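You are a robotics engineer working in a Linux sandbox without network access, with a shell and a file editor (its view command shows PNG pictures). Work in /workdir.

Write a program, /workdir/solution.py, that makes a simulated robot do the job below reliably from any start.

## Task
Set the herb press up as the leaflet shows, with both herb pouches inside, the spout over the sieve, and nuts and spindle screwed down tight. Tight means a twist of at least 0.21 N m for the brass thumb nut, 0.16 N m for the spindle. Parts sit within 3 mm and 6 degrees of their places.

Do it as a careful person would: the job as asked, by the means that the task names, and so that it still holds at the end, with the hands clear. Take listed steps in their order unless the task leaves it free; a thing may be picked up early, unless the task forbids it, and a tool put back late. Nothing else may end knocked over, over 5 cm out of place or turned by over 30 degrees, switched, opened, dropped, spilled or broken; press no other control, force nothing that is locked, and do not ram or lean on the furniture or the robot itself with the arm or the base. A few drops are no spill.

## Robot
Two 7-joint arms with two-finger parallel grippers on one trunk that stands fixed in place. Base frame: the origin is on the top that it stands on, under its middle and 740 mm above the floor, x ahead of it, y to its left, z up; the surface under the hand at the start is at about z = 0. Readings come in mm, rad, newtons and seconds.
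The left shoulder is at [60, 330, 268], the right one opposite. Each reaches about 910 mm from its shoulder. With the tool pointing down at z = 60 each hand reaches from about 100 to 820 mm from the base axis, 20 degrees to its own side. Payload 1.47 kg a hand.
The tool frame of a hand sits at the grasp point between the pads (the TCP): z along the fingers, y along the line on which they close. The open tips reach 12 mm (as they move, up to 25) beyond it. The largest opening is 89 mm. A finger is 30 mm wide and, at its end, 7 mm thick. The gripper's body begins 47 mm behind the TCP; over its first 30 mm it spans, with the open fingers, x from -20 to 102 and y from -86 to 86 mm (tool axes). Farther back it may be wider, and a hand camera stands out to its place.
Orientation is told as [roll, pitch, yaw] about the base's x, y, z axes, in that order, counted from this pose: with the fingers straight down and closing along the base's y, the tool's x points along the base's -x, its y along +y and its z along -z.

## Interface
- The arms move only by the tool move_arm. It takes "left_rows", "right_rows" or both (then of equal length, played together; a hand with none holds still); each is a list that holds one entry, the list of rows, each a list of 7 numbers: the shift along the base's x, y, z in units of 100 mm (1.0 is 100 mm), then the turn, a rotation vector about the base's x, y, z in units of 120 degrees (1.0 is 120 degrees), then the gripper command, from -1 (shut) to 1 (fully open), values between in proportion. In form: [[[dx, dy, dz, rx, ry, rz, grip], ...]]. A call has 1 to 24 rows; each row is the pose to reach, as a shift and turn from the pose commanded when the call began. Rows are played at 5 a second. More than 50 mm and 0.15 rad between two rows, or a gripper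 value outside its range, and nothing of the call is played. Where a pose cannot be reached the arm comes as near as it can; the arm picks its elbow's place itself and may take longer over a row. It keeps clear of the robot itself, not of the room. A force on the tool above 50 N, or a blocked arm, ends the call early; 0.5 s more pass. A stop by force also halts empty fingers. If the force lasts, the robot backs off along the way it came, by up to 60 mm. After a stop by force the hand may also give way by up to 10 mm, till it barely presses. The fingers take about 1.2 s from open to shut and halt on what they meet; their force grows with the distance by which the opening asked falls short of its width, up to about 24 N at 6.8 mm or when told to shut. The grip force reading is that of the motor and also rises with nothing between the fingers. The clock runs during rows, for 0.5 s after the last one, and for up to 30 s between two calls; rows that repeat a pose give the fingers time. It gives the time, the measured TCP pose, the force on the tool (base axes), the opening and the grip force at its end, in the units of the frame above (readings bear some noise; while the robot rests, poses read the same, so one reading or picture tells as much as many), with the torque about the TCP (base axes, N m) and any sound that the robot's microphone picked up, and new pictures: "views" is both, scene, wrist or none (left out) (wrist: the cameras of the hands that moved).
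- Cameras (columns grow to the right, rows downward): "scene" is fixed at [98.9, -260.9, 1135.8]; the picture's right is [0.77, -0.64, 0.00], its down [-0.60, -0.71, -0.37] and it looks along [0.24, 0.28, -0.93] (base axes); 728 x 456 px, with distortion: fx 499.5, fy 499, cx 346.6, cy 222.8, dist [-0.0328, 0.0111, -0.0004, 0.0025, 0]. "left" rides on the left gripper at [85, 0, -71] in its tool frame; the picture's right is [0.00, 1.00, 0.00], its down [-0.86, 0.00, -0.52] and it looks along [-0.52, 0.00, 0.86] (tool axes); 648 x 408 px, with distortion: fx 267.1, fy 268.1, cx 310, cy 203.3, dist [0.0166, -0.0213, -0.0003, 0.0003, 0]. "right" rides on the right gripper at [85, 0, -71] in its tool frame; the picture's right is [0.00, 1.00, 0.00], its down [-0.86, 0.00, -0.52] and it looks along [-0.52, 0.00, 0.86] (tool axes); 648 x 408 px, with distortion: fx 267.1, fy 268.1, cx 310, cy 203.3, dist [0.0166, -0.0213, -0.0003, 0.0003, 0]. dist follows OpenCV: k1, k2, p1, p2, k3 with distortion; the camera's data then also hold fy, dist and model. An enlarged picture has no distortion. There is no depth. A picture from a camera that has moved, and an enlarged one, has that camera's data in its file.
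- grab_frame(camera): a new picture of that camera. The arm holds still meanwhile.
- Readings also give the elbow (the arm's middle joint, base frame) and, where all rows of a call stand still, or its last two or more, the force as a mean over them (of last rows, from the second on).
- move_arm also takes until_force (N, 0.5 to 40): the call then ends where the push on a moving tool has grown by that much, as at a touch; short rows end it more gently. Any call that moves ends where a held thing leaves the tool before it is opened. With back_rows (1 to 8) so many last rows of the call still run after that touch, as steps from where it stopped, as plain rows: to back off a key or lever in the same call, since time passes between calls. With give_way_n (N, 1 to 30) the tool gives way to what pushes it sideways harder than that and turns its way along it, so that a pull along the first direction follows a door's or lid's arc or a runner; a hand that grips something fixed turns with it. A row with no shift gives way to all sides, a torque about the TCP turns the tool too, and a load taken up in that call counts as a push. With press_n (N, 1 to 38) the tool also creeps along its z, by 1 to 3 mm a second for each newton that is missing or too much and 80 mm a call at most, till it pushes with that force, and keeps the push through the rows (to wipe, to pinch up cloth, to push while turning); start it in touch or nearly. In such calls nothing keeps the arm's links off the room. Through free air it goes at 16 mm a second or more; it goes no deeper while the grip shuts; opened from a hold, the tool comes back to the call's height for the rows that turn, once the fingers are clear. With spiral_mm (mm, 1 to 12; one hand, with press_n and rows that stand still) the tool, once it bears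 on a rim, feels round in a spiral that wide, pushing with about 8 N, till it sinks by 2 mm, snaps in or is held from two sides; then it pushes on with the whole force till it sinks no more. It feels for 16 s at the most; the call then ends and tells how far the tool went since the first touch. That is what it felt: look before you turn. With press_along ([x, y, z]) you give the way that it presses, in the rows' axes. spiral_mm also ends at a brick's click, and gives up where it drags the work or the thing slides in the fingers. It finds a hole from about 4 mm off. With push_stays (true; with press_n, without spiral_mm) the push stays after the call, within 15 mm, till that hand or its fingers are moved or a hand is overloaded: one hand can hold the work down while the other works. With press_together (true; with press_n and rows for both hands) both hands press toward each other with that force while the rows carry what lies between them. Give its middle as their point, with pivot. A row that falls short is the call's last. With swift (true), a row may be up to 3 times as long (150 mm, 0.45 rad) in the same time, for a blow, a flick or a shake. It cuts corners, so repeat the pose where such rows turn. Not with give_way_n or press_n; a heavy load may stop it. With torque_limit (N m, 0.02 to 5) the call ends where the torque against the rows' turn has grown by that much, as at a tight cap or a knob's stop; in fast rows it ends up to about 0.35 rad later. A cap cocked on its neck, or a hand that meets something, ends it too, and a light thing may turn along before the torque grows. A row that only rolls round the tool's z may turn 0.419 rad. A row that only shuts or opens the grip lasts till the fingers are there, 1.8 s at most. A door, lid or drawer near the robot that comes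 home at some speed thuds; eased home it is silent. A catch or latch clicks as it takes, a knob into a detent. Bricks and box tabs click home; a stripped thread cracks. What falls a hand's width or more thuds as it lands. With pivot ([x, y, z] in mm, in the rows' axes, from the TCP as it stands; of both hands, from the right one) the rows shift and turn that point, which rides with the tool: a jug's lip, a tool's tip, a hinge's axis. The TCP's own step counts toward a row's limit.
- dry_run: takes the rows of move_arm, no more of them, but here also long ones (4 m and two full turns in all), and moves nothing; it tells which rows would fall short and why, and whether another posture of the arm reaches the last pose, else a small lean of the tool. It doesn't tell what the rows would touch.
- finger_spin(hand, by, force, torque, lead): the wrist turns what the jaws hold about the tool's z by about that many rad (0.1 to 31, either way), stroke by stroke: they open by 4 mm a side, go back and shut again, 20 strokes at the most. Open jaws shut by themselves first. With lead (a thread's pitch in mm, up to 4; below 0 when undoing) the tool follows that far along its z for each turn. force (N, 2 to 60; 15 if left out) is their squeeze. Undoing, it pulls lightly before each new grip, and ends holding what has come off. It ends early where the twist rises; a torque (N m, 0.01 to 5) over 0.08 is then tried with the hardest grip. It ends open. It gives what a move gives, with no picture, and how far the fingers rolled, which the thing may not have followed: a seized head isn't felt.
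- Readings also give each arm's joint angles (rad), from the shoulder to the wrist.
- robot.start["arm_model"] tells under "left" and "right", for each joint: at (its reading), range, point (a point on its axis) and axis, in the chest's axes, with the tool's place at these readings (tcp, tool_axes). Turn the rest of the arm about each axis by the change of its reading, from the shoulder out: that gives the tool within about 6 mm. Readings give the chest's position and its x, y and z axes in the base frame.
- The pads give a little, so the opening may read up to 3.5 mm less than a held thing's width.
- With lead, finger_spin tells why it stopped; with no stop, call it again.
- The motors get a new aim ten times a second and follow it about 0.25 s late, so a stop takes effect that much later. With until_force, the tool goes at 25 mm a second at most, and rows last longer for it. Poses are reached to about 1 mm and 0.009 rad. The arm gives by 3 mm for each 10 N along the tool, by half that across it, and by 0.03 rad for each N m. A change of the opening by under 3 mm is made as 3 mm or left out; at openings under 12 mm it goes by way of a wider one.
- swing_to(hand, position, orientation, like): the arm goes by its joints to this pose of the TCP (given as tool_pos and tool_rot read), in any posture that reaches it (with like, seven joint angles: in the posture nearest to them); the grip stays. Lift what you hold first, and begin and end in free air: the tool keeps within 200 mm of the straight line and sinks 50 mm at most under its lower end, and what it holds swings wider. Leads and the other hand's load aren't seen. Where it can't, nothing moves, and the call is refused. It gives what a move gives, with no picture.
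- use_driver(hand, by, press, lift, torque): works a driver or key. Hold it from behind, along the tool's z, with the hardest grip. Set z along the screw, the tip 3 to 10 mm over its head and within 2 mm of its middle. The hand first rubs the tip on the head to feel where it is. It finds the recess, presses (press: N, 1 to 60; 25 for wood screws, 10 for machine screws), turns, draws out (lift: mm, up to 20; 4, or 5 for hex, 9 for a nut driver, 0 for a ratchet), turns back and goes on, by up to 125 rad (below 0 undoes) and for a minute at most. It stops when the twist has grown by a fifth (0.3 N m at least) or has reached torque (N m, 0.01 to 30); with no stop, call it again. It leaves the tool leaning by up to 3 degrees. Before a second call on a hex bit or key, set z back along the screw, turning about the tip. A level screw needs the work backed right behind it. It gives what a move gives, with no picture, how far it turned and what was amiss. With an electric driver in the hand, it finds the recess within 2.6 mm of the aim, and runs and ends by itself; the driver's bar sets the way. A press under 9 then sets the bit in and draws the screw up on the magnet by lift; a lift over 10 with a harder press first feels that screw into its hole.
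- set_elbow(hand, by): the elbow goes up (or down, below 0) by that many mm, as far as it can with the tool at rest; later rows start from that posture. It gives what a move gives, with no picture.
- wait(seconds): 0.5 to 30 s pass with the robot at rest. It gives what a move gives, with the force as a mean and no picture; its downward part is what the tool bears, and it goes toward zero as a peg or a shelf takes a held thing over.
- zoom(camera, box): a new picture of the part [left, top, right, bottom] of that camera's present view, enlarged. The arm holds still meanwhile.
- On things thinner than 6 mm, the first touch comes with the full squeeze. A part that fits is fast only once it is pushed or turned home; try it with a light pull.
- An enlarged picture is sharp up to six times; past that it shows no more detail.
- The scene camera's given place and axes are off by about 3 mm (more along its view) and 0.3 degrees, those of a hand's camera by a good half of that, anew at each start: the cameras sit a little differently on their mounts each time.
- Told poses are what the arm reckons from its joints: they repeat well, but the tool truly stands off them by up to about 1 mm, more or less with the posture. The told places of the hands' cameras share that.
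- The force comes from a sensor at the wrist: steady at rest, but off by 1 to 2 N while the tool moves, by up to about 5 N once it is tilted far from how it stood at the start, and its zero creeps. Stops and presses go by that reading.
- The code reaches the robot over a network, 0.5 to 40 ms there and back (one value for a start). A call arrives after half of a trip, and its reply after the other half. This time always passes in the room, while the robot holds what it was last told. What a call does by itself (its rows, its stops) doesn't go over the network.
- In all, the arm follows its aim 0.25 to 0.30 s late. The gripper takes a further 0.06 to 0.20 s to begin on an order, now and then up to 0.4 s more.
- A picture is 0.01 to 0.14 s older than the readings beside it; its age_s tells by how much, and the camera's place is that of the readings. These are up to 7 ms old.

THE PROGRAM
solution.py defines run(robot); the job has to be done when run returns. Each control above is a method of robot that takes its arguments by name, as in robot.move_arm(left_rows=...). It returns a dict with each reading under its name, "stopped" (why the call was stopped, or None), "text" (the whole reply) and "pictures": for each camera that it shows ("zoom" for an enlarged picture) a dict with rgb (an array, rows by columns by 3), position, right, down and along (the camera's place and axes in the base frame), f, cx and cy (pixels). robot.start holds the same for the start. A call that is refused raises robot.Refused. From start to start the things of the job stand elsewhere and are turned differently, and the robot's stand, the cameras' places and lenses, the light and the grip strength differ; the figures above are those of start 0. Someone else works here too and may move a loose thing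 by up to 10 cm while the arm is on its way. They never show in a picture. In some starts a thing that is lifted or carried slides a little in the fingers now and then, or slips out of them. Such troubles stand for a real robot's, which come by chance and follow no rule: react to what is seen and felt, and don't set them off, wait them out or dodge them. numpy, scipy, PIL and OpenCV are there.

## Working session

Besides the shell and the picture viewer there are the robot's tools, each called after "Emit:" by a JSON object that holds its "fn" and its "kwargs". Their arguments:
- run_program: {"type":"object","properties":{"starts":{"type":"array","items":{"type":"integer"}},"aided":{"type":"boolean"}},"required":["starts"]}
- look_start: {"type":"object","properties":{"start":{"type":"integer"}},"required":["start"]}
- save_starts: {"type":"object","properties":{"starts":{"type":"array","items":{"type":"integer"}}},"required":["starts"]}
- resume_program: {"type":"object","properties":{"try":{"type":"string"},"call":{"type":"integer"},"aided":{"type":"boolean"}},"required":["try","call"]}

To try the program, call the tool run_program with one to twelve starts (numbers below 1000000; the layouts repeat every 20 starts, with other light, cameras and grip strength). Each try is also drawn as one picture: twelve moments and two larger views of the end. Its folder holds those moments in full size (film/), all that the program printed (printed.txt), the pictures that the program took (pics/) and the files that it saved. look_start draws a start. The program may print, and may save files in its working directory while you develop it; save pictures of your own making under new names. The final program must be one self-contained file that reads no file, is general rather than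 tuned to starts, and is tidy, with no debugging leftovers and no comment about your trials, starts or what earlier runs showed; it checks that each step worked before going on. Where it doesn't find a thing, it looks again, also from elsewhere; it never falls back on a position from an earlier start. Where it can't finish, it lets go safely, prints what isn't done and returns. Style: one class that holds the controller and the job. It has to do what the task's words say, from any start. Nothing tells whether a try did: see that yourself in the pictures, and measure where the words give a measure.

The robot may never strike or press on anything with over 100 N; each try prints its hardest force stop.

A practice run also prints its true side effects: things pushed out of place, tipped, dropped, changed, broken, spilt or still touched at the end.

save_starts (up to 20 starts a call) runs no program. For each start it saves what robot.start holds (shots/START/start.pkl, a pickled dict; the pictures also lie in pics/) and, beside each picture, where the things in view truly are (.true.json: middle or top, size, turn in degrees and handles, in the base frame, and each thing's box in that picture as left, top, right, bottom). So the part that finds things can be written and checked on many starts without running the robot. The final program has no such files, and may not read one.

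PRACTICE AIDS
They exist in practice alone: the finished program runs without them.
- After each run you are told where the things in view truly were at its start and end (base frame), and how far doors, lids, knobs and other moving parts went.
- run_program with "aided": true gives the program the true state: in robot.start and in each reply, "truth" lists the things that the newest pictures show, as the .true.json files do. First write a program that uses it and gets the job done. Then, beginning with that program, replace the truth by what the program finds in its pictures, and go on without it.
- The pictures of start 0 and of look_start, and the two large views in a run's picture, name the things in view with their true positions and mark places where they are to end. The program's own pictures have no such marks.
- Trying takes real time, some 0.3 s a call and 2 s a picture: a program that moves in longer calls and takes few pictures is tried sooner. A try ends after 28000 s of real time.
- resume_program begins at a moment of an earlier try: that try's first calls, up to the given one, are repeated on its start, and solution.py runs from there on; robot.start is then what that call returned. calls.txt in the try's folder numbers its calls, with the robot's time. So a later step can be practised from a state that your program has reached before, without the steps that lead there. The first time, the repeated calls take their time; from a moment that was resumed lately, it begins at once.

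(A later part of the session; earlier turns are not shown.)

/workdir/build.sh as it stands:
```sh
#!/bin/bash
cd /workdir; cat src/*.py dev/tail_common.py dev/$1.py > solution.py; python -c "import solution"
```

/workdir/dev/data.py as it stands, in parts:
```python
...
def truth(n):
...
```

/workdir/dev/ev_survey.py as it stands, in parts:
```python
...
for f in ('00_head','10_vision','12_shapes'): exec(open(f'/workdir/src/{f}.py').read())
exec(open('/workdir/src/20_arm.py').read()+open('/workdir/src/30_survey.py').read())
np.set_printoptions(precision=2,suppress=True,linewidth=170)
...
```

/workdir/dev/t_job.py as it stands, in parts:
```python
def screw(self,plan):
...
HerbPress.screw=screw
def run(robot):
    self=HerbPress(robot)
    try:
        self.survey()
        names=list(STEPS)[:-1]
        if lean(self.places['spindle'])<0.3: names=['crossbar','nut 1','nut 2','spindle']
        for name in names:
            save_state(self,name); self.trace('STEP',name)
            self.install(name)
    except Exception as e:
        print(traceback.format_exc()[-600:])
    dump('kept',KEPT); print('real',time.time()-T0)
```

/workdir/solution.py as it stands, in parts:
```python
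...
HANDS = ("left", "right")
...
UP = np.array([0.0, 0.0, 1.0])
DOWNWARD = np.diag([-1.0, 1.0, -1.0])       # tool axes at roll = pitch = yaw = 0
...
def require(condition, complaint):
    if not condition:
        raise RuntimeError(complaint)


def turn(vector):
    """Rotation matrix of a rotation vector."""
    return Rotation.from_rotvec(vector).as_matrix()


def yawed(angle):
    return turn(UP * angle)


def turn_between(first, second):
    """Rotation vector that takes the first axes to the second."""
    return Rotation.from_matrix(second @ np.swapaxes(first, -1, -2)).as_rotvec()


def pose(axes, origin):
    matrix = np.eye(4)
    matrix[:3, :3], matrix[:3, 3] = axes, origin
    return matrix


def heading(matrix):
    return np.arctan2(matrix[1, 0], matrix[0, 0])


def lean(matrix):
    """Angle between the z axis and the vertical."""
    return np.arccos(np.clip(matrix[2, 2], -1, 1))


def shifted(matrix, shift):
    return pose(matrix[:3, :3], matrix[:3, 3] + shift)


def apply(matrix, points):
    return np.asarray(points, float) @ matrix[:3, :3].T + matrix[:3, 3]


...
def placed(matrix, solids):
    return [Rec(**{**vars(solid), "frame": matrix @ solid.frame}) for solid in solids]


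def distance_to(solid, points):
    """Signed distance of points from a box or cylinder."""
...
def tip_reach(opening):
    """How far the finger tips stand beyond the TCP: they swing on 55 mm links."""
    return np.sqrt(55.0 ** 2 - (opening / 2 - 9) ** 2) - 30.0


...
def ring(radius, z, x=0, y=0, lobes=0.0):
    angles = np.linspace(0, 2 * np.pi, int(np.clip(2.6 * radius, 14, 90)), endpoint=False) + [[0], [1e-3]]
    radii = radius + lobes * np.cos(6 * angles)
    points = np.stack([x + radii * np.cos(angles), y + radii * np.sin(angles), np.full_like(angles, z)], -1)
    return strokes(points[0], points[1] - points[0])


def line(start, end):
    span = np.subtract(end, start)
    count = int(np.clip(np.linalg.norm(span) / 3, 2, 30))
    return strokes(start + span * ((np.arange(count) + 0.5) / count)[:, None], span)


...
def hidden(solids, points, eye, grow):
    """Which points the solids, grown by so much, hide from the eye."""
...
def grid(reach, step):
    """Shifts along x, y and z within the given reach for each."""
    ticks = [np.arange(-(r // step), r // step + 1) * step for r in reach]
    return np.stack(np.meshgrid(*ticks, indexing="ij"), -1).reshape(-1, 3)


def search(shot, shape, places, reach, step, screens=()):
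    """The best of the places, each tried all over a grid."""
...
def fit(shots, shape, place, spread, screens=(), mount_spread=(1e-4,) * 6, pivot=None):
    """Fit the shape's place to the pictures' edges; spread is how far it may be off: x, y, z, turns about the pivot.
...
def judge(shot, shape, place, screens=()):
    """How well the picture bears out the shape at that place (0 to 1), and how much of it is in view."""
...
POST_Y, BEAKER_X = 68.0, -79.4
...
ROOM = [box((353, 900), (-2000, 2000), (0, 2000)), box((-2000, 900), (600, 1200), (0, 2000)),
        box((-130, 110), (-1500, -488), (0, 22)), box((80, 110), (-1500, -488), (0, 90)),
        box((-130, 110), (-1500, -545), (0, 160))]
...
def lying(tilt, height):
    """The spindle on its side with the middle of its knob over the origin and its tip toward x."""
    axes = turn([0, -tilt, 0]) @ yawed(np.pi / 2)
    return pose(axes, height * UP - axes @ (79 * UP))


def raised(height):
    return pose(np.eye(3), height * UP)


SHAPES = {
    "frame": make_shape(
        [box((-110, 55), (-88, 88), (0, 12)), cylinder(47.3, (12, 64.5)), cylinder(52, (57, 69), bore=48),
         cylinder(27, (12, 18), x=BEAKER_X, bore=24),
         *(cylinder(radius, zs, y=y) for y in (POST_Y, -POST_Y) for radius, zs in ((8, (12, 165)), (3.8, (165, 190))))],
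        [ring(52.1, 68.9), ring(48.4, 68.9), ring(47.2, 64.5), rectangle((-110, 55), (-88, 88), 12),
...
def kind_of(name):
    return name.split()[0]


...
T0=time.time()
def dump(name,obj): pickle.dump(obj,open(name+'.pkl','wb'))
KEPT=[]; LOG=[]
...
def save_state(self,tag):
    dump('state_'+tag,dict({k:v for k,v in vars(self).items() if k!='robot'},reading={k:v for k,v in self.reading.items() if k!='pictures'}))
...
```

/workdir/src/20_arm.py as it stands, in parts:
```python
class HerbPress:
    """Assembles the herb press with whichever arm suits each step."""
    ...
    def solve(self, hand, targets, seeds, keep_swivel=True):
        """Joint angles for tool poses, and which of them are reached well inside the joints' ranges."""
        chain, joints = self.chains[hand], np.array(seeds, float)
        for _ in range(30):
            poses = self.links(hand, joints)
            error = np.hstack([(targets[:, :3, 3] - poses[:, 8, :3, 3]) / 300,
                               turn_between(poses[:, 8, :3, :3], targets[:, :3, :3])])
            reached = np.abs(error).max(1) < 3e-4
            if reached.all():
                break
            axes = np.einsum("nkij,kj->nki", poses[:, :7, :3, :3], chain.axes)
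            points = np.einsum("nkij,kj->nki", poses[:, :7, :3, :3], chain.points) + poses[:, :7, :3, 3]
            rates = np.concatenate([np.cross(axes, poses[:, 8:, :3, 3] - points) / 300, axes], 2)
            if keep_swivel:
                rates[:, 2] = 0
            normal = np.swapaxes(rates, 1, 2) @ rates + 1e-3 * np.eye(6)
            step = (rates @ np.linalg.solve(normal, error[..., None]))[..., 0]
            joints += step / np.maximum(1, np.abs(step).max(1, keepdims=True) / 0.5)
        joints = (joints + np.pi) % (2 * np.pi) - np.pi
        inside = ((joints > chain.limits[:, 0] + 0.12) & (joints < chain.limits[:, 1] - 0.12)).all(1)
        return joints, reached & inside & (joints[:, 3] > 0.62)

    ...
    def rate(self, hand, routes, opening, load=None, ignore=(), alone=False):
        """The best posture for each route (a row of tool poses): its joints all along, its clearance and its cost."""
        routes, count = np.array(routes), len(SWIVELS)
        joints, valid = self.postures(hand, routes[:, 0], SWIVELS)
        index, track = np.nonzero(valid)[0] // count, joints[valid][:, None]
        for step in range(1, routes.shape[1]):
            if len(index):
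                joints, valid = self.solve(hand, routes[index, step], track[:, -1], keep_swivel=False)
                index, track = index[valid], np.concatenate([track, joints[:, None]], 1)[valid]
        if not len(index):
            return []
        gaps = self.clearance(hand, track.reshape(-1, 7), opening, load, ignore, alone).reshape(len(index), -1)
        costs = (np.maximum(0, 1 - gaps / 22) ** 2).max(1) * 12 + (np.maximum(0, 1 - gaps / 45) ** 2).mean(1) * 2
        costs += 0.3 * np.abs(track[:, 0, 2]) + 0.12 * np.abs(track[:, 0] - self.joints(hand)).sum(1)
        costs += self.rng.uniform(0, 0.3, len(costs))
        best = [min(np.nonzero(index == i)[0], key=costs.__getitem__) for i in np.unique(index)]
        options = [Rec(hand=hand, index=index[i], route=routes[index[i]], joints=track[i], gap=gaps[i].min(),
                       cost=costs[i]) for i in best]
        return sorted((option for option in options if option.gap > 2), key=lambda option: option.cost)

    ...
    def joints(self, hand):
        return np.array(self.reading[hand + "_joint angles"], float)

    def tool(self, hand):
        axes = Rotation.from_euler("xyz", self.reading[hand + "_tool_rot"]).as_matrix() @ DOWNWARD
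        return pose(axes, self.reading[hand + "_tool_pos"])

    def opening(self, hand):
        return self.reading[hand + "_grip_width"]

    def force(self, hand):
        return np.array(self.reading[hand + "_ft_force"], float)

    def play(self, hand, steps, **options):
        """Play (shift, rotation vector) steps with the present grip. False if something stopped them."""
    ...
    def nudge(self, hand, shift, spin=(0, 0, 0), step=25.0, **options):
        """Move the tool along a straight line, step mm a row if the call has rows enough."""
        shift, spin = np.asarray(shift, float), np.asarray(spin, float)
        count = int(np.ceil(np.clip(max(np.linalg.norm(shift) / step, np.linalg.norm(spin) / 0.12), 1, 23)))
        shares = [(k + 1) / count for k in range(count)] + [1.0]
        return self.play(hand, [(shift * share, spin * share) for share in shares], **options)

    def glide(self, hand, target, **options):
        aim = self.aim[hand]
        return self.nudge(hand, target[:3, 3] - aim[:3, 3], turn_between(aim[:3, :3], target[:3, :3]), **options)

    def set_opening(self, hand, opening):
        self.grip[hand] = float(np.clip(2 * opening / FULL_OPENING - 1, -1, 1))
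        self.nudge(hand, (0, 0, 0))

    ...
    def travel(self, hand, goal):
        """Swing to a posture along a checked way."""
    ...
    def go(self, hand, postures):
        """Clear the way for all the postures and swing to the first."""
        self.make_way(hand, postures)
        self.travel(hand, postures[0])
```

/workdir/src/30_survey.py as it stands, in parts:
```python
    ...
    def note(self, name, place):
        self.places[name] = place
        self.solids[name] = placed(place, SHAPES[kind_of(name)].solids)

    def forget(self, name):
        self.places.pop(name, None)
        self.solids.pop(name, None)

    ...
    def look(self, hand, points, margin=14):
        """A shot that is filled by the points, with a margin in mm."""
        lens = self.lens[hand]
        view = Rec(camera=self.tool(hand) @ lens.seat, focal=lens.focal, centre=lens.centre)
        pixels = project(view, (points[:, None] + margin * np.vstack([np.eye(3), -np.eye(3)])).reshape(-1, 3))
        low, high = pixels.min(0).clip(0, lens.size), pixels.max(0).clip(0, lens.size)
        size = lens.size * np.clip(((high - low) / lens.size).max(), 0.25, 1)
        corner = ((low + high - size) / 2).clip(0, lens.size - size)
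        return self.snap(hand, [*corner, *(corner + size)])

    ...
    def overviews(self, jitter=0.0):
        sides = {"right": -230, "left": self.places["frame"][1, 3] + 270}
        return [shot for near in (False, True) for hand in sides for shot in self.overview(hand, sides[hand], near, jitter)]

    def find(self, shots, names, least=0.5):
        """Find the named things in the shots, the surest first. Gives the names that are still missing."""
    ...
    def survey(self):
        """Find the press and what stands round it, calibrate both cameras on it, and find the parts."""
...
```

```bash
cd /workdir; cat > src/14_steps.py <<'EOF'
def at(x, y, z, yaw=0.0):
    return pose(yawed(yaw), (x, y, z))


def twists(count):
    return [at(0, 0, 0, 2 * np.pi * k / count) for k in range(count)]


# How parts are held: the width between the fingers, how far over the part's foot their tips stay,
# and in how many ways round its axis the part is the same to them.
HOLDS = {kind: Rec(width=width, tip=tip, twists=twists(count)) for kind, (width, tip, count) in {
    "beaker": (44, 17, 18), "sieve": (46.8, 10.5, 18), "pan": (5, 10, 1), "disc": (49, 3, 18),
    "sleeve": (58, 38, 18), "pouch": (46.2, 9, 18), "plunger": (22, 17, 18), "crossbar": (28, 2.5, 2),
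    "nut": (29.4, 4.5, 18), "spindle": (46, 71, 6)}.items()}


def upright_grasps(kind, tilts=(0.0,)):
    """Tool poses on a part that stands upright, leaning by the tilts about the closing line."""
    hold = HOLDS[kind]
    if kind == "pan":
        spots = [at(0, 0, 0, a) @ at(0, side, 0) for a in np.arange(0, 6.2, np.pi / 8) for side in (44, -44)]
        spots = [spot for spot in spots if spot[0, 3] < 30]
    else:
        spots = [at(0, 0, 0, np.pi / 2 if kind == "crossbar" else 0)]
    return [spot @ pose(turn([0, tilt, 0]), (15 * np.sin(tilt), 0, hold.tip) * np.array([bool(kind == "disc"), 0, 1]))
            @ pose(DOWNWARD, tip_reach(hold.width) * UP) for spot in spots for tilt in tilts]


def knob_grasps(place, tilts):
    """Tool poses on the knob of the lying spindle, leaning by the tilts from the vertical toward its tip."""
    toward = yawed(np.arctan2(*-place[1::-1, 2]))
    tools = [pose(toward @ turn([0, -tilt, 0]) @ yawed(side) @ DOWNWARD, apply(place, 79 * UP))
             for tilt in tilts for side in (0, np.pi)]
    return [np.linalg.inv(place) @ tool @ raised(10 - tip_reach(50)) for tool in tools]


def make_step(seat, mouth, slack, support, ways=18, drop=0.0, aside=0.0, base="frame"):
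    """Where a part goes, from the base, in so many ways round its axis.

    Its foot meets the support at the height of the mouth. It is let go drop over its seat, or up to slack higher.
    While its seat is sighted it waits aside by so much.
    """
    return Rec(seat=seat, seats=[seat @ twist for twist in twists(ways)], depth=mouth - seat[2, 3] - drop,
               slack=slack, support=support, drop=drop, aside=aside, base=base)


HOVER = 24.0
STEPS = {
    "beaker": make_step(at(BEAKER_X, 0, 14.5), 18, 1.5, "frame"),
    "sieve": make_step(at(BEAKER_X, 0, 41.5), 50.5, 3, "beaker"),
    "pan": make_step(at(0, 0, 64.5, np.pi), 69, 2.3, "frame", ways=1),
    "disc": make_step(at(0, 0, 67.5), 74, 1.8, "pan", drop=3),
    "sleeve": make_step(at(0, 0, 67.5), 76.5, 2.5, "disc"),
    "pouch 1": make_step(at(0, 0, 76.5), 129.5, 2, "sleeve", drop=46.5),
    "pouch 2": make_step(at(0, 0, 96.5), 129.5, 2, "sleeve", drop=26.5),
    "plunger": make_step(at(0, 0, 116.5), 129.5, 5, "sleeve"),
    "crossbar": make_step(at(0, 0, 165), 190, 2.5, "frame", ways=2, aside=45),
    "nut 1": make_step(at(0, -POST_Y, 181), 190, 12, "frame", drop=4),
    "nut 2": make_step(at(0, POST_Y, 181), 190, 12, "frame", drop=4),
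    "spindle": make_step(at(0, 0, 152.5), 181, 12, "crossbar", drop=22),
}
INTO_HOLE = make_step(at(0, 0, 4), 30, 8, "block", base="block")


EOF
cat > src/40_job.py <<'EOF'

    # ------------------------------------------------------------------ close looks

    def sight(self, shot, name, guesses, reach, spread, screens, pivot=None):
        """The place of a thing that the shot shows near one of the guesses, and how well it shows there."""
        shape = SHAPES[kind_of(name)]
        place = search(shot, shape, guesses, (reach, reach, 0), reach / 7, screens)
        spread = (*spread[:5], spread[5] if shape.turns else 1e-4)
        place = fit([shot], shape, place, spread, screens, pivot=pivot)
        self.keep("sight", shot, [(name, place)])
        return place, judge(shot, shape, place, screens)[0]

    def sight_base(self, shot, base, screens):
        """Where the shot shows the frame or the block. What is in the press is noted as moving with the frame."""
        known = self.places[base]
        seen, score = self.sight(shot, base, [known], 3.5, (1.5, 1.5, 0.7, 0.002, 0.002, 0.01), screens + self.screens(base))
        self.trace("  ", base, seen[:3, 3] - known[:3, 3], turn_between(known[:3, :3], seen[:3, :3]) * 57.3, round(score, 2))
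        if score < 0.5:
            return known
        moved = at(*seen[:2, 3], 0, heading(seen)) @ np.linalg.inv(known)
        for name in [base] + (self.in_press if base == "frame" else []):
            self.note(name, moved @ self.places[name])
        return seen

    def sight_part(self, shot, name):
        """Where the shot shows a loose part that was known before, or None."""
        known, screens = self.places[name], self.screens(name)
        if name != "spindle":
            place, score = self.sight(shot, name, [known], 8.4, (3, 3, 0.4, 0.003, 0.003, 0.06), screens)
        elif lean(known) < 0.3:
            hole = apply(self.places["block"], 17 * UP)
            guesses = [shifted(at(0, 0, 4, heading(known) + a), hole * [1, 1, 0]) for a in np.arange(-0.5, 0.55, 0.1)]
            place = search(shot, SHAPES[name], guesses, (8, 8, 0), 1, screens)
            upright = at(*hole[:2], 4, heading(place))
            slant = turn(np.cross(UP, place[:3, 3] - upright[:3, 3]) / 70)
            guess = pose(slant, hole - slant @ hole) @ upright
            place, score = self.sight(shot, name, [guess], 0.7, (0.7, 0.7, 0.7, 0.05, 0.05, 0.1), screens, hole)
        else:
            knob = at(*apply(known, 79 * UP))
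            guesses = [knob @ at(0, 0, 0, yaw) @ np.linalg.inv(knob) @ known @ at(0, 0, 0, roll)
                       for yaw in np.arange(-0.12, 0.13, 0.04) for roll in (0, -0.26, 0.26, 0.52)]
            place, score = self.sight(shot, name, guesses, 7, (3, 3, 1.5, 0.1, 0.1, 0.1), screens)
        self.trace("   seen", place[:3, 3], place[:3, 3] - known[:3, 3], round(lean(place), 3), round(score, 2))
        return place if score > 0.55 else None

    def sight_load(self, shot):
        """Where the shot shows the held part."""
        held = self.held
        guesses = [shot.tool @ held.place @ at(0, 0, 0, roll)
                   for roll in (np.arange(-0.5, 0.55, 0.1) if held.name == "spindle" else [0])]
        place, score = self.sight(shot, held.name, guesses, 2.1, (1.5, 1.5, 0.7, 0.03, 0.03, 0.03), [])
        change = np.linalg.inv(shot.tool) @ place
        self.trace("   load", change[:3, 3] - held.place[:3, 3], turn_between(held.place[:3, :3], change[:3, :3]) * 57.3, round(score, 2))
        require(score > 0.5, "it does not show in the fingers")
        held.place = change
        self.load[held.hand] = placed(change, SHAPES[kind_of(held.name)].solids)
        return place

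    def look_for(self, name, hand, spot):
        """Find a part again: from over the spot where it was, else all over the bench."""
        if spot is not None:
            routes = [[pose(yawed(a) @ DOWNWARD, (*spot[:2], z))] for a in np.arange(0, 6.2, 0.5) for z in (230, 290)]
            for option in self.rate(hand, routes, self.opening(hand), alone=True)[:1]:
                self.go(hand, option.joints)
                if not self.find([self.look(hand, spot[None] * [1, 1, 0], 140)], [name], 0.62):
                    return
        loose = [other for other in STEPS if other not in self.in_press]
        for jitter in (20, 90):
            if name not in self.find(self.overviews(jitter), loose):
                return
        raise RuntimeError("it was not found")

    # ------------------------------------------------------------------ taking and placing

    def options(self, hand, routes, points, opening, ignore):
        """The hand's options for routes at whose start its camera should see the points."""
        options, screens = self.rate(hand, routes, opening, ignore=ignore, alone=True), self.screens(*ignore)
        screens = [solid for solid in screens if distance_to(solid, points[0]) < 110]
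        for option in options:
            option.cost += 8 * hidden(screens, points, apply(option.route[0], self.lens[hand].seat[:3, 3]), 0).mean()
        return options

    def plan(self, name, grasps, step):
        """The hand and grasp that suit both taking the part and seating it, with the postures for each; or None."""
        place, shape, hold, plans = self.places[name], SHAPES[kind_of(name)], HOLDS[kind_of(name)], []
        base = self.places.get(step.base, np.eye(4))
        takes = list(itertools.product(range(len(grasps)), hold.twists if lean(place) < 0.5 else [np.eye(4)]))
        puts = list(itertools.product(range(len(grasps)), step.seats))
        bounds = apply(place, shape.bounds)[:, 2]
        rise = max(80 - bounds.min(), bounds.max() + 55 - (place @ grasps[0])[2, 3])
        lifts = [share * rise * UP for share in (1, 0.5, 0)]
        wait = (step.drop + step.depth + HOVER) * UP
        waits = [wait + [step.aside, 0, 0], wait, step.drop * UP]
        mouth = apply(base @ step.seat, ring(20, step.drop + step.depth + 1)[0, ::4])
        for hand in HANDS:
            taking = self.options(hand, [[shifted(place @ twist @ grasps[i], lift) for lift in lifts] for i, twist in takes],
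                                  apply(place, shape.patch[0, ::3]), hold.width + 16, (name, "bench", "block"))
            putting = self.options(hand, [[shifted(base @ seat @ grasps[i], lift) for lift in waits] for i, seat in puts],
                                   mouth, hold.width + 10, (name, "bench", *self.in_press)) if taking else []
            plans += [Rec(name=name, hand=hand, step=step, take=take, put=put, grasp=grasps[takes[take.index][0]],
                          twist=takes[take.index][1], seat=puts[put.index][1], rise=rise,
                          cost=take.cost + put.cost + 0.1 * np.abs(take.joints[0] - put.joints[0]).sum())
                      for take in taking for put in putting if takes[take.index][0] == puts[put.index][0]]
        return min(plans, key=lambda plan: plan.cost, default=None)

    def resight(self, plan):
        """Check that the part is still where it was. Gives the tool's pose for gripping it."""
        name, known = plan.name, self.places[plan.name]
        place = self.sight_part(self.look(plan.hand, apply(known, SHAPES[kind_of(name)].bounds), 20), name)
        if place is None:
            self.forget(name)
            raise RuntimeError("it is no longer where it was")
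        self.note(name, place)
        return place @ plan.twist @ plan.grasp

    def take(self, plan):
        """Look at the part from close by, grip it and lift it."""
        name, hand, hold = plan.name, plan.hand, HOLDS[kind_of(plan.name)]
        self.trace("take", name, hand, round(plan.take.gap), round(plan.put.gap), plan.take.joints[0], plan.put.joints[0])
        self.go(hand, np.vstack([plan.take.joints, plan.put.joints]))
        self.set_opening(hand, hold.width + (20 if name == "spindle" else 16))
        grip = self.resight(plan)
        self.glide(hand, shifted(grip, plan.rise * UP))
        require(self.glide(hand, grip, until_force=5), "the fingers met something on the way down")
        closer = self.resight(plan)
        if np.linalg.norm(closer[:2, 3] - grip[:2, 3]) > 1.5:
            require(self.glide(hand, closer, until_force=4), "the fingers met something beside it")
        self.set_opening(hand, hold.width - 4 if kind_of(name) == "pouch" else 0)
        self.trace("   grip", self.opening(hand), self.reading[hand + "_finger_force"], self.force(hand), self.tool(hand)[:3, 3] - grip[:3, 3])
        place = np.linalg.inv(self.tool(hand)) @ self.places[name] @ plan.twist
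        place[1, 3] = np.linalg.inv(plan.grasp)[1, 3]
        self.forget(name)
        require(-5 < self.opening(hand) - hold.width < (8 if name == "spindle" else 3), "the fingers did not close on it")
        self.held = Rec(name=name, hand=hand, width=self.opening(hand), place=place)
        self.load[hand] = placed(place, SHAPES[kind_of(name)].solids)
        require(self.nudge(hand, plan.rise * UP), "it slipped while it was lifted")
        self.trace("   lifted", self.opening(hand), self.force(hand))

    def line_up(self, plan):
        """Sight the held part and its seat together. Gives the tool's pose for where the part is let go."""
        hand, step, shape = plan.hand, plan.step, SHAPES[kind_of(plan.name)]
        base = self.places.get(step.base, np.eye(4))
        shot = self.look(hand, np.vstack([apply(self.tool(hand) @ self.held.place, shape.bounds),
                                          apply(base @ step.seat, ring(45, step.drop + step.depth)[0])]), 8)
        screens = placed(self.sight_load(shot), shape.solids)
        if step.base:
            base = self.sight_base(shot, step.base, screens)
        target = shifted(self.places.get(step.base, base) @ plan.seat, (step.drop + base[2, 3]) * UP)
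        if step.support in self.in_press:
            guess = shifted(self.places[step.support], base[2, 3] * UP)
            support, score = self.sight(shot, step.support, [guess], 2.8, (1.5, 1.5, 0.3, 0.004, 0.004, 0.02),
                                        screens + self.screens(step.support))
            self.trace("  ", step.support, (np.linalg.inv(base) @ support)[:3, 3], round(score, 2))
            require(score > 0.45, f"the {step.support} does not show where it belongs")
            target[:2, 3] = support[:2, 3]
        if len(step.seats) > 2 and lean(target) < 0.1:
            target[:3, :3] = yawed(heading(self.tool(hand) @ self.held.place))
        return target @ np.linalg.inv(self.held.place)

    def lower(self, plan):
        """Bring the held part down into its seat."""
        hand, step = plan.hand, plan.step
        for attempt in range(3):
            self.glide(hand, plan.put.route[0])
            goal = self.line_up(plan)
            self.glide(hand, shifted(goal, (step.depth + HOVER) * UP))
            beyond = 0 if step.support == "sleeve" and step.drop else 2.5
            if self.glide(hand, shifted(goal, (step.depth + 4) * UP), until_force=4):
                self.glide(hand, shifted(goal, -beyond * UP), step=1.2, until_force=3)
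            self.trace("   down", self.tool(hand)[:3, 3] - goal[:3, 3], self.force(hand), self.opening(hand))
            if attempt and self.tool(hand)[2, 3] > goal[2, 3] + step.slack:
                self.play(hand, 2 * [((0, 0, 0), (0, 0, 0))], press_n=5, spiral_mm=3, press_along=[0, 0, -1])
                self.trace("   spiral", self.tool(hand)[:3, 3] - goal[:3, 3])
            if self.tool(hand)[2, 3] < goal[2, 3] + step.slack:
                return
            self.nudge(hand, 12 * UP)
        raise RuntimeError("it does not go into its seat")

    def let_go(self, hand, rise):
        self.set_opening(hand, self.held.width + 11)
        self.held = self.load[hand] = None
        self.nudge(hand, rise * UP)

    def transfer(self, plan):
        """Take a part, set it down as planned and draw the hand back."""
        self.take(plan)
        self.travel(plan.hand, plan.put.joints[0])
        self.lower(plan)
        place = self.tool(plan.hand) @ self.held.place
        if plan.step.base == "frame" and kind_of(plan.name) in ("nut", "spindle"):
            self.screw(plan)
        self.let_go(plan.hand, min(plan.step.depth, 15) + 45)
        self.note(plan.name, shifted(place, -plan.step.drop * UP))

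    def check_seated(self, hand, name):
        step, shape = STEPS[name], SHAPES[kind_of(name)]
        place = self.places["frame"] @ step.seat
        self.note(name, place)
        shot = self.look(hand, np.vstack([apply(place, shape.bounds), apply(self.places["frame"], ring(50, 65)[0])]), 8)
        frame = self.sight_base(shot, "frame", [])
        seen, score = self.sight(shot, name, [frame @ step.seat], 3.5, (2, 2, 2, 0.02, 0.02, 0.05), self.screens(name))
        off = np.linalg.inv(frame @ step.seat) @ seen
        self.trace("   seated", name, off[:3, 3], turn_between(np.eye(3), off[:3, :3]) * 57.3, round(score, 2))
        if score > 0.5:
            self.note(name, self.places["frame"] @ step.seat @ at(*off[:2, 3], 0, heading(off)))

    def relocate(self, name):
        """Move a part that cannot be used from where it lies to a free spot that both arms reach."""
        place, kind = self.places[name], kind_of(name)
        if kind == "spindle":
            grasps, rest = knob_grasps(place, (0, 0.4, -0.4)), lying(np.pi / 2, 22.5)
        else:
            grasps, rest = upright_grasps(kind, (0, 0.2, -0.2, 0.4, -0.4)), np.eye(4)
        spots = grid((160, 300, 0), 20) + [360, self.places["frame"][1, 3] / 2, 0]
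        room = np.min([distance_to(solid, spots + 15 * UP) for solid in self.screens(name)], axis=0)
        away = np.linalg.norm(spots - self.places["frame"][:3, 3] + [100, 0, 0], axis=1)
        worth = np.minimum(room, 120) - 0.15 * away + self.rng.uniform(0, 15, len(spots))
        for spot in spots[np.argsort(-worth)[:12:3]]:
            step = make_step(at(*spot) @ rest, rest[2, 3] + 45, 6, None, base=None)
            step.seats = [at(*spot) @ twist @ rest for twist in twists(8)]
            if plan := self.plan(name, grasps, step):
                return self.transfer(plan)
        raise RuntimeError("no arm can take it")

    def install(self, name):
        """Put a part in its place, by way of the block's hole or a better spot if need be."""
        for _ in range(4):
            place = self.places[name]
            if name == "spindle" and lean(place) > 0.3:
                plan = self.plan(name, knob_grasps(place, (0.8, 0.6, 1.0)), INTO_HOLE)
            else:
                plan = self.plan(name, upright_grasps(kind_of(name)), STEPS[name])
            if plan:
                self.transfer(plan)
            else:
                self.relocate(name)
            if plan and plan.step is STEPS[name]:
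                self.check_seated(plan.hand, name)
                return self.in_press.append(name)
        raise RuntimeError("no arm can bring it to its seat")

    def persist(self, action, *arguments, tries=3):
        """Do something, and do it again while it goes wrong."""
        for left in reversed(range(tries)):
            try:
                return action(*arguments)
            except RuntimeError as trouble:
                print(f"{action.__name__} {arguments[0]}: {trouble}")
                if not left:
                    raise
EOF
python - <<'EOF'
s=open('/workdir/src/20_arm.py').read()
s=s.replace("inside = ((joints > chain.limits[:, 0] + 0.12) & (joints < chain.limits[:, 1] - 0.12)).all(1)","inside = ((joints > chain.limits[:, 0] + 0.07) & (joints < chain.limits[:, 1] - 0.07)).all(1)")
s=s.replace("        costs += self.rng","        spare = np.minimum(track - self.chains[hand].limits[:, 0], self.chains[hand].limits[:, 1] - track)\n        costs += 4 * np.maximum(0, 1 - spare / 0.25).max((1, 2))\n        costs += self.rng")
open('/workdir/src/20_arm.py','w').write(s)
s=open('/workdir/src/30_survey.py').read()
s=s.replace('''        size = lens.size * np.clip(((high - low) / lens.size).max(), 0.25, 1)
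''','''        finest = lens.focal / np.linalg.norm(points.mean(0) - view.camera[:3, 3]) / 3.5     # 3.5 pixels a mm
        size = lens.size * np.clip(((high - low) / lens.size).max(), min(max(finest, 0.25), 1), 1)
''')
open('/workdir/src/30_survey.py','w').write(s)
s=open('/workdir/dev/t_job.py').read()
i=s.index('def run')
s=s[:i]+'''def run(robot):
    self=HerbPress(robot)
    try:
        self.survey()
        names=list(STEPS)
        if lean(self.places['spindle'])<0.3: names=['crossbar','nut 1','nut 2','spindle']
        for name in names:
            save_state(self,name); self.trace('STEP',name)
            for k in range(2):
                spot=self.places[name][:3,3]
                try:
                    self.install(name); break
                except RuntimeError as e:
                    self.trace('ERROR',e)
                    if k or self.held: raise
                    hand=min(HANDS,key=lambda h:np.linalg.norm(self.tool(h)[:3,3]-spot))
                    self.set_opening(hand,70); self.nudge(hand,90*UP); self.look_for(name,hand,spot)
    except Exception as e:
        print(traceback.format_exc()[-300:])
    dump('kept',KEPT); print('real',time.time()-T0)
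'''
open('/workdir/dev/t_job.py','w').write(s)
EOF
./build.sh t_job; cat > dev/t_plan.py <<'EOF'
# offline: is there a plan for every part in every layout?
import sys,pickle,time; sys.path.insert(0,'/workdir'); sys.path.insert(0,'/workdir/dev')
from solution import *
from data import truth
class R: pass
def setup(n):
    r=R(); r.start=pickle.load(open(f'/workdir/shots/{n}/start.pkl','rb')); self=HerbPress(r); cnt={}
    self.trace=lambda *a:None
    for t in truth(n):
        k=t['kind']; c=t['c']; name=k
        if k in('pouch','nut'): cnt[k]=cnt.get(k,0)+1; name=f'{k} {cnt[k]}'
        if k=='spindle':
            if t['tilt']<20: P=at(c[0],c[1],4)
            else:
                a=SPY(t); P=at(c[0]-35*np.cos(a),c[1]-35*np.sin(a),0,a)@lying(np.pi/2,22.5)
        elif k=='crossbar': P=at(c[0],c[1],0,t['yaw']+np.pi/2)
        elif k=='leaflet': P=at(c[0]-96,c[1],0,t['yaw']+np.pi/2)
        else: P=at(c[0],c[1],30 if k=='nut' else 0,t['yaw'])
        self.note(name,P)
    F=self.places['frame']; self.solids['room']=placed(F,ROOM); self.note('block',F@at(89.5,-290,0))
    return self
SPY=lambda t:t['yaw']+np.pi/2
if __name__=='__main__':
  for n in map(int,sys.argv[1:]):
    self=setup(n); out=[]; t0=time.time()
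    for name in STEPS:
        if name not in self.places: out.append(name+' ?'); continue
        if name=='spindle' and lean(self.places[name])>.3:
            p=self.plan(name,knob_grasps(self.places[name],(0.8,0.6,1.0)),INTO_HOLE)
            out.append('STAND '+(f'{p.hand[0]}{p.take.gap:.0f}/{p.put.gap:.0f}' if p else 'NONE')); self.note(name,self.places['block']@raised(4))
        p=self.plan(name,upright_grasps(kind_of(name)),STEPS[name])
        out.append(name[:3]+' '+(f'{p.hand[0]}{p.take.gap:.0f}/{p.put.gap:.0f}' if p else 'NONE'))
        self.note(name,self.places['frame']@STEPS[name].seat); self.in_press.append(name)
    print(n,round(time.time()-t0),' '.join(out),flush=True)
EOF
python - <<'EOF'
import sys,pickle; sys.path.insert(0,'/workdir'); sys.path.insert(0,'/workdir/dev')
from solution import *
from data import truth
for n in (0,1,6):
    st=pickle.load(open(f'/workdir/runs/009_start{n}/state_beaker.pkl','rb')); P=st['places']['spindle']
    print(np.degrees(np.arctan2(*-P[1::-1,2])),[t['raw']['yaw'] for t in truth(n) if t['kind']=='spindle'])
EOF
export OMP_NUM_THREADS=1 OPENBLAS_NUM_THREADS=1; (python dev/t_plan.py $(seq 0 9) & python dev/t_plan.py $(seq 10 19); wait) 2>&1 | sort -n
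```

```text
33.75830576595427 [-57.0]
-140.7688218221528 [129.0]
-105.84954689684923 [162.0]
0 3 bea r37/13 sie r52/18 pan r41/5 dis l51/11 sle r44/19 pou l51/28 pou r38/33 plu l24/36 cro r49/48 nut r27/16 nut r31/16 STAND NONE spi r48/63
1 3 bea r58/13 sie l43/18 pan l43/5 dis l44/11 sle l77/19 pou l36/28 pou l57/28 plu l15/31 cro l24/48 nut r25/16 nut r38/16 STAND NONE spi r47/64
2 3 bea r47/13 sie r28/18 pan r30/5 dis NONE sle l59/19 pou r47/28 pou r54/28 plu l51/31 cro l44/48 nut r27/16 nut r40/16 STAND NONE spi r52/64
3 3 bea r61/13 sie l58/18 pan NONE dis l51/11 sle l38/19 pou l36/28 pou l31/28 plu NONE cro l49/48 nut r45/16 nut l33/16 STAND r4/31 spi l49/64
4 3 bea l38/13 sie l44/18 pan r38/5 dis l51/11 sle l37/19 pou r33/28 pou r33/33 plu r25/36 cro r49/48 nut r23/16 nut r32/16 STAND l32/31 spi r45/63
5 3 bea r34/13 sie r58/18 pan r11/5 dis l51/11 sle l45/19 pou r57/28 pou r7/33 plu l63/36 cro l21/48 nut r27/16 nut r37/16 STAND r29/24 spi r49/63
6 4 bea r37/13 sie r48/18 pan r54/5 dis r22/11 sle r37/19 pou l56/28 pou l54/33 plu l63/31 cro l49/48 nut r26/16 nut r45/16 STAND l26/37 spi r49/63
7 3 bea l44/13 sie r44/18 pan l53/5 dis r26/11 sle r46/19 pou l57/33 pou l57/33 plu NONE cro l30/48 nut r27/16 nut r42/16 STAND l35/32 spi r48/63
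8 4 bea l36/13 sie r22/18 pan r55/5 dis r42/11 sle r87/19 pou r38/33 pou r41/28 plu l19/31 cro r49/48 nut r26/16 nut r38/16 STAND l22/37 spi r47/63
9 4 bea l6/13 sie l56/18 pan l25/5 dis r37/11 sle l51/19 pou l20/33 pou l48/33 plu NONE cro l21/48 nut r27/16 nut l48/16 STAND r3/20 spi r48/64
10 3 bea r45/13 sie NONE pan r50/5 dis NONE sle r33/19 pou l46/28 pou l19/28 plu l42/31 cro NONE nut r23/16 nut r34/16 STAND l6/29 spi r39/63
11 3 bea l50/13 sie NONE pan r55/5 dis r51/11 sle r15/19 pou r14/33 pou l39/33 plu NONE cro l27/48 nut r18/16 nut r29/16 STAND r11/31 spi r37/64
12 3 bea l11/13 sie r58/18 pan l36/5 dis r47/11 sle l33/19 pou l44/33 pou l57/33 plu l44/36 cro l49/48 nut r27/16 nut r13/16 spi r58/63
13 3 bea r36/13 sie r30/18 pan r55/5 dis NONE sle l64/19 pou l36/33 pou l57/28 plu r60/31 cro l32/48 nut r27/16 nut r41/16 STAND l42/31 spi r46/63
14 3 bea r30/13 sie r25/18 pan r55/5 dis l42/11 sle r43/19 pou r57/33 pou l51/28 plu l54/31 cro r23/48 nut r27/16 nut r78/16 STAND r15/31 spi r103/63
15 3 bea r35/13 sie l24/18 pan r55/5 dis r35/11 sle l35/19 pou r57/28 pou r41/28 plu l31/36 cro NONE nut r12/16 nut r47/16 STAND NONE spi r59/64
16 3 bea l41/13 sie r44/18 pan l55/5 dis l40/11 sle l72/19 pou l44/28 pou l46/28 plu l46/36 cro r20/48 nut r27/16 nut r41/16 STAND r35/36 spi r49/64
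17 3 bea l24/13 sie NONE pan r55/5 dis l34/11 sle l66/19 pou l24/28 pou l20/33 plu NONE cro r41/48 nut r27/16 nut r43/16 STAND r2/24 spi r53/64
18 3 bea r41/13 sie r58/18 pan l51/5 dis NONE sle l38/19 pou l40/33 pou l28/33 plu r38/36 cro l39/48 nut r14/16 nut r22/16 STAND r12/30 spi r34/63
19 3 bea l40/13 sie r31/18 pan r16/5 dis l22/11 sle l47/19 pou l57/33 pouch 2 ? plu l5/36 cro r8/48 nut r27/16 nut r41/16 STAND r19/20 spi r52/64
```

```bash
cd /workdir; cat > dev/an5.py <<'EOF'
exec(open('/workdir/dev/t_plan.py').read().split("if __name__")[0])
for n in map(int,sys.argv[1:]):
    self=setup(n)
    for name in STEPS:
        if name not in self.places: continue
        P=self.places[name]; F=self.places['frame']
        lyingp=name=='spindle' and lean(P)>.3
        p=self.plan(name,knob_grasps(P,(0.8,0.6,1.0)),INTO_HOLE) if lyingp else self.plan(name,upright_grasps(kind_of(name)),STEPS[name])
        if not p:
            got=[]; self.transfer=lambda plan:got.append(plan)
            try: self.relocate(name); g=got[0]; msg=f'reloc {g.hand} gap {g.take.gap:.0f}/{g.put.gap:.0f} tilt {lean(g.take.route[0]@pose(DOWNWARD,[0,0,0])):.2f} to {g.seat[:2,3]}'
            except RuntimeError as e: msg='NO RELOC'
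            c=apply(P,79*UP if lyingp else 0*UP)[:2]
            print(n,name,c,'frame',F[:2,3],'from shoulders',[round(np.linalg.norm(c-[60,y])) for y in (330,-330)],round(np.degrees(np.arctan2(*-P[1::-1,2]))) if lyingp else '',msg,flush=True)
        self.note(name,F@STEPS[name].seat); self.in_press.append(name)
EOF
export OMP_NUM_THREADS=1 OPENBLAS_NUM_THREADS=1; (python dev/an5.py $(seq 0 9) & python dev/an5.py $(seq 10 19); wait) 2>&1 | sort -n
```

```text
0 spindle [470.65 -46.06] frame [396.5 -60. ] from shoulders [557, 499] 33 NO RELOC
1 spindle [ 276.2  -115.97] frame [346.5  40. ] from shoulders [496, 304] -141 reloc left gap 29/35 tilt 0.40 to [ 260. -101.]
2 disc [119. 213.] frame [396.5 -60. ] from shoulders [131, 546]  reloc right gap 29/31 tilt 0.40 to [340. 170.]
2 spindle [ 464.22 -475.68] frame [396.5 -60. ] from shoulders [901, 430] 157 reloc right gap 28/42 tilt 0.40 to [ 255.86 -174.14]
3 pan [111.31 524.03] frame [396.5 240. ] from shoulders [201, 856]  reloc left gap 44/44 tilt 0.40 to [200.  60.]
3 plunger [206. 373.] frame [396.5 240. ] from shoulders [152, 718]  reloc right gap 49/35 tilt 0.40 to [200. 420.]
7 plunger [ 177. -324.] frame [396.5 -60. ] from shoulders [664, 117]  reloc left gap 30/50 tilt 0.40 to [300. 150.]
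9 plunger [101. -36.] frame [296.5 -10. ] from shoulders [368, 297]  reloc left gap 20/51 tilt 0.40 to [200. 215.]
10 crossbar [142.  21.] frame [346.5 -10. ] from shoulders [320, 360]  reloc right gap 4/26 tilt 0.40 to [280. 195.]
10 disc [275. 359.] frame [346.5 -10. ] from shoulders [217, 722]  reloc right gap 46/42 tilt 0.20 to [220. 195.]
10 sieve [123. 201.] frame [346.5 -10. ] from shoulders [144, 535]  reloc right gap 30/36 tilt 0.40 to [ 320. -185.]
11 plunger [ 129. -216.] frame [ 296.5 -110. ] from shoulders [550, 133]  reloc left gap 29/43 tilt 0.40 to [280. 105.]
11 sieve [115.  -1.] frame [ 296.5 -110. ] from shoulders [336, 334]  reloc right gap 21/44 tilt 0.40 to [460. 105.]
13 disc [186. 443.] frame [345.5  40. ] from shoulders [169, 783]  reloc left gap 37/35 tilt 0.40 to [320. 280.]
15 crossbar [ 233. -422.] frame [ 346.5 -110. ] from shoulders [772, 196]  reloc left gap 26/37 tilt 0.40 to [260. 105.]
15 spindle [ 381.87 -267.4 ] frame [ 346.5 -110. ] from shoulders [679, 328] -133 reloc right gap 28/34 tilt 0.40 to [319. 105.]
17 plunger [ 177. -414.] frame [ 346.5 -110. ] from shoulders [753, 144]  reloc left gap 22/37 tilt 0.40 to [260. 105.]
17 sieve [117. 209.] frame [ 346.5 -110. ] from shoulders [134, 542]  reloc right gap 24/46 tilt 0.40 to [200. 125.]
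18 disc [117. -14.] frame [396.5 -60. ] from shoulders [349, 321]  reloc left gap 26/37 tilt 0.40 to [300. 150.]
```

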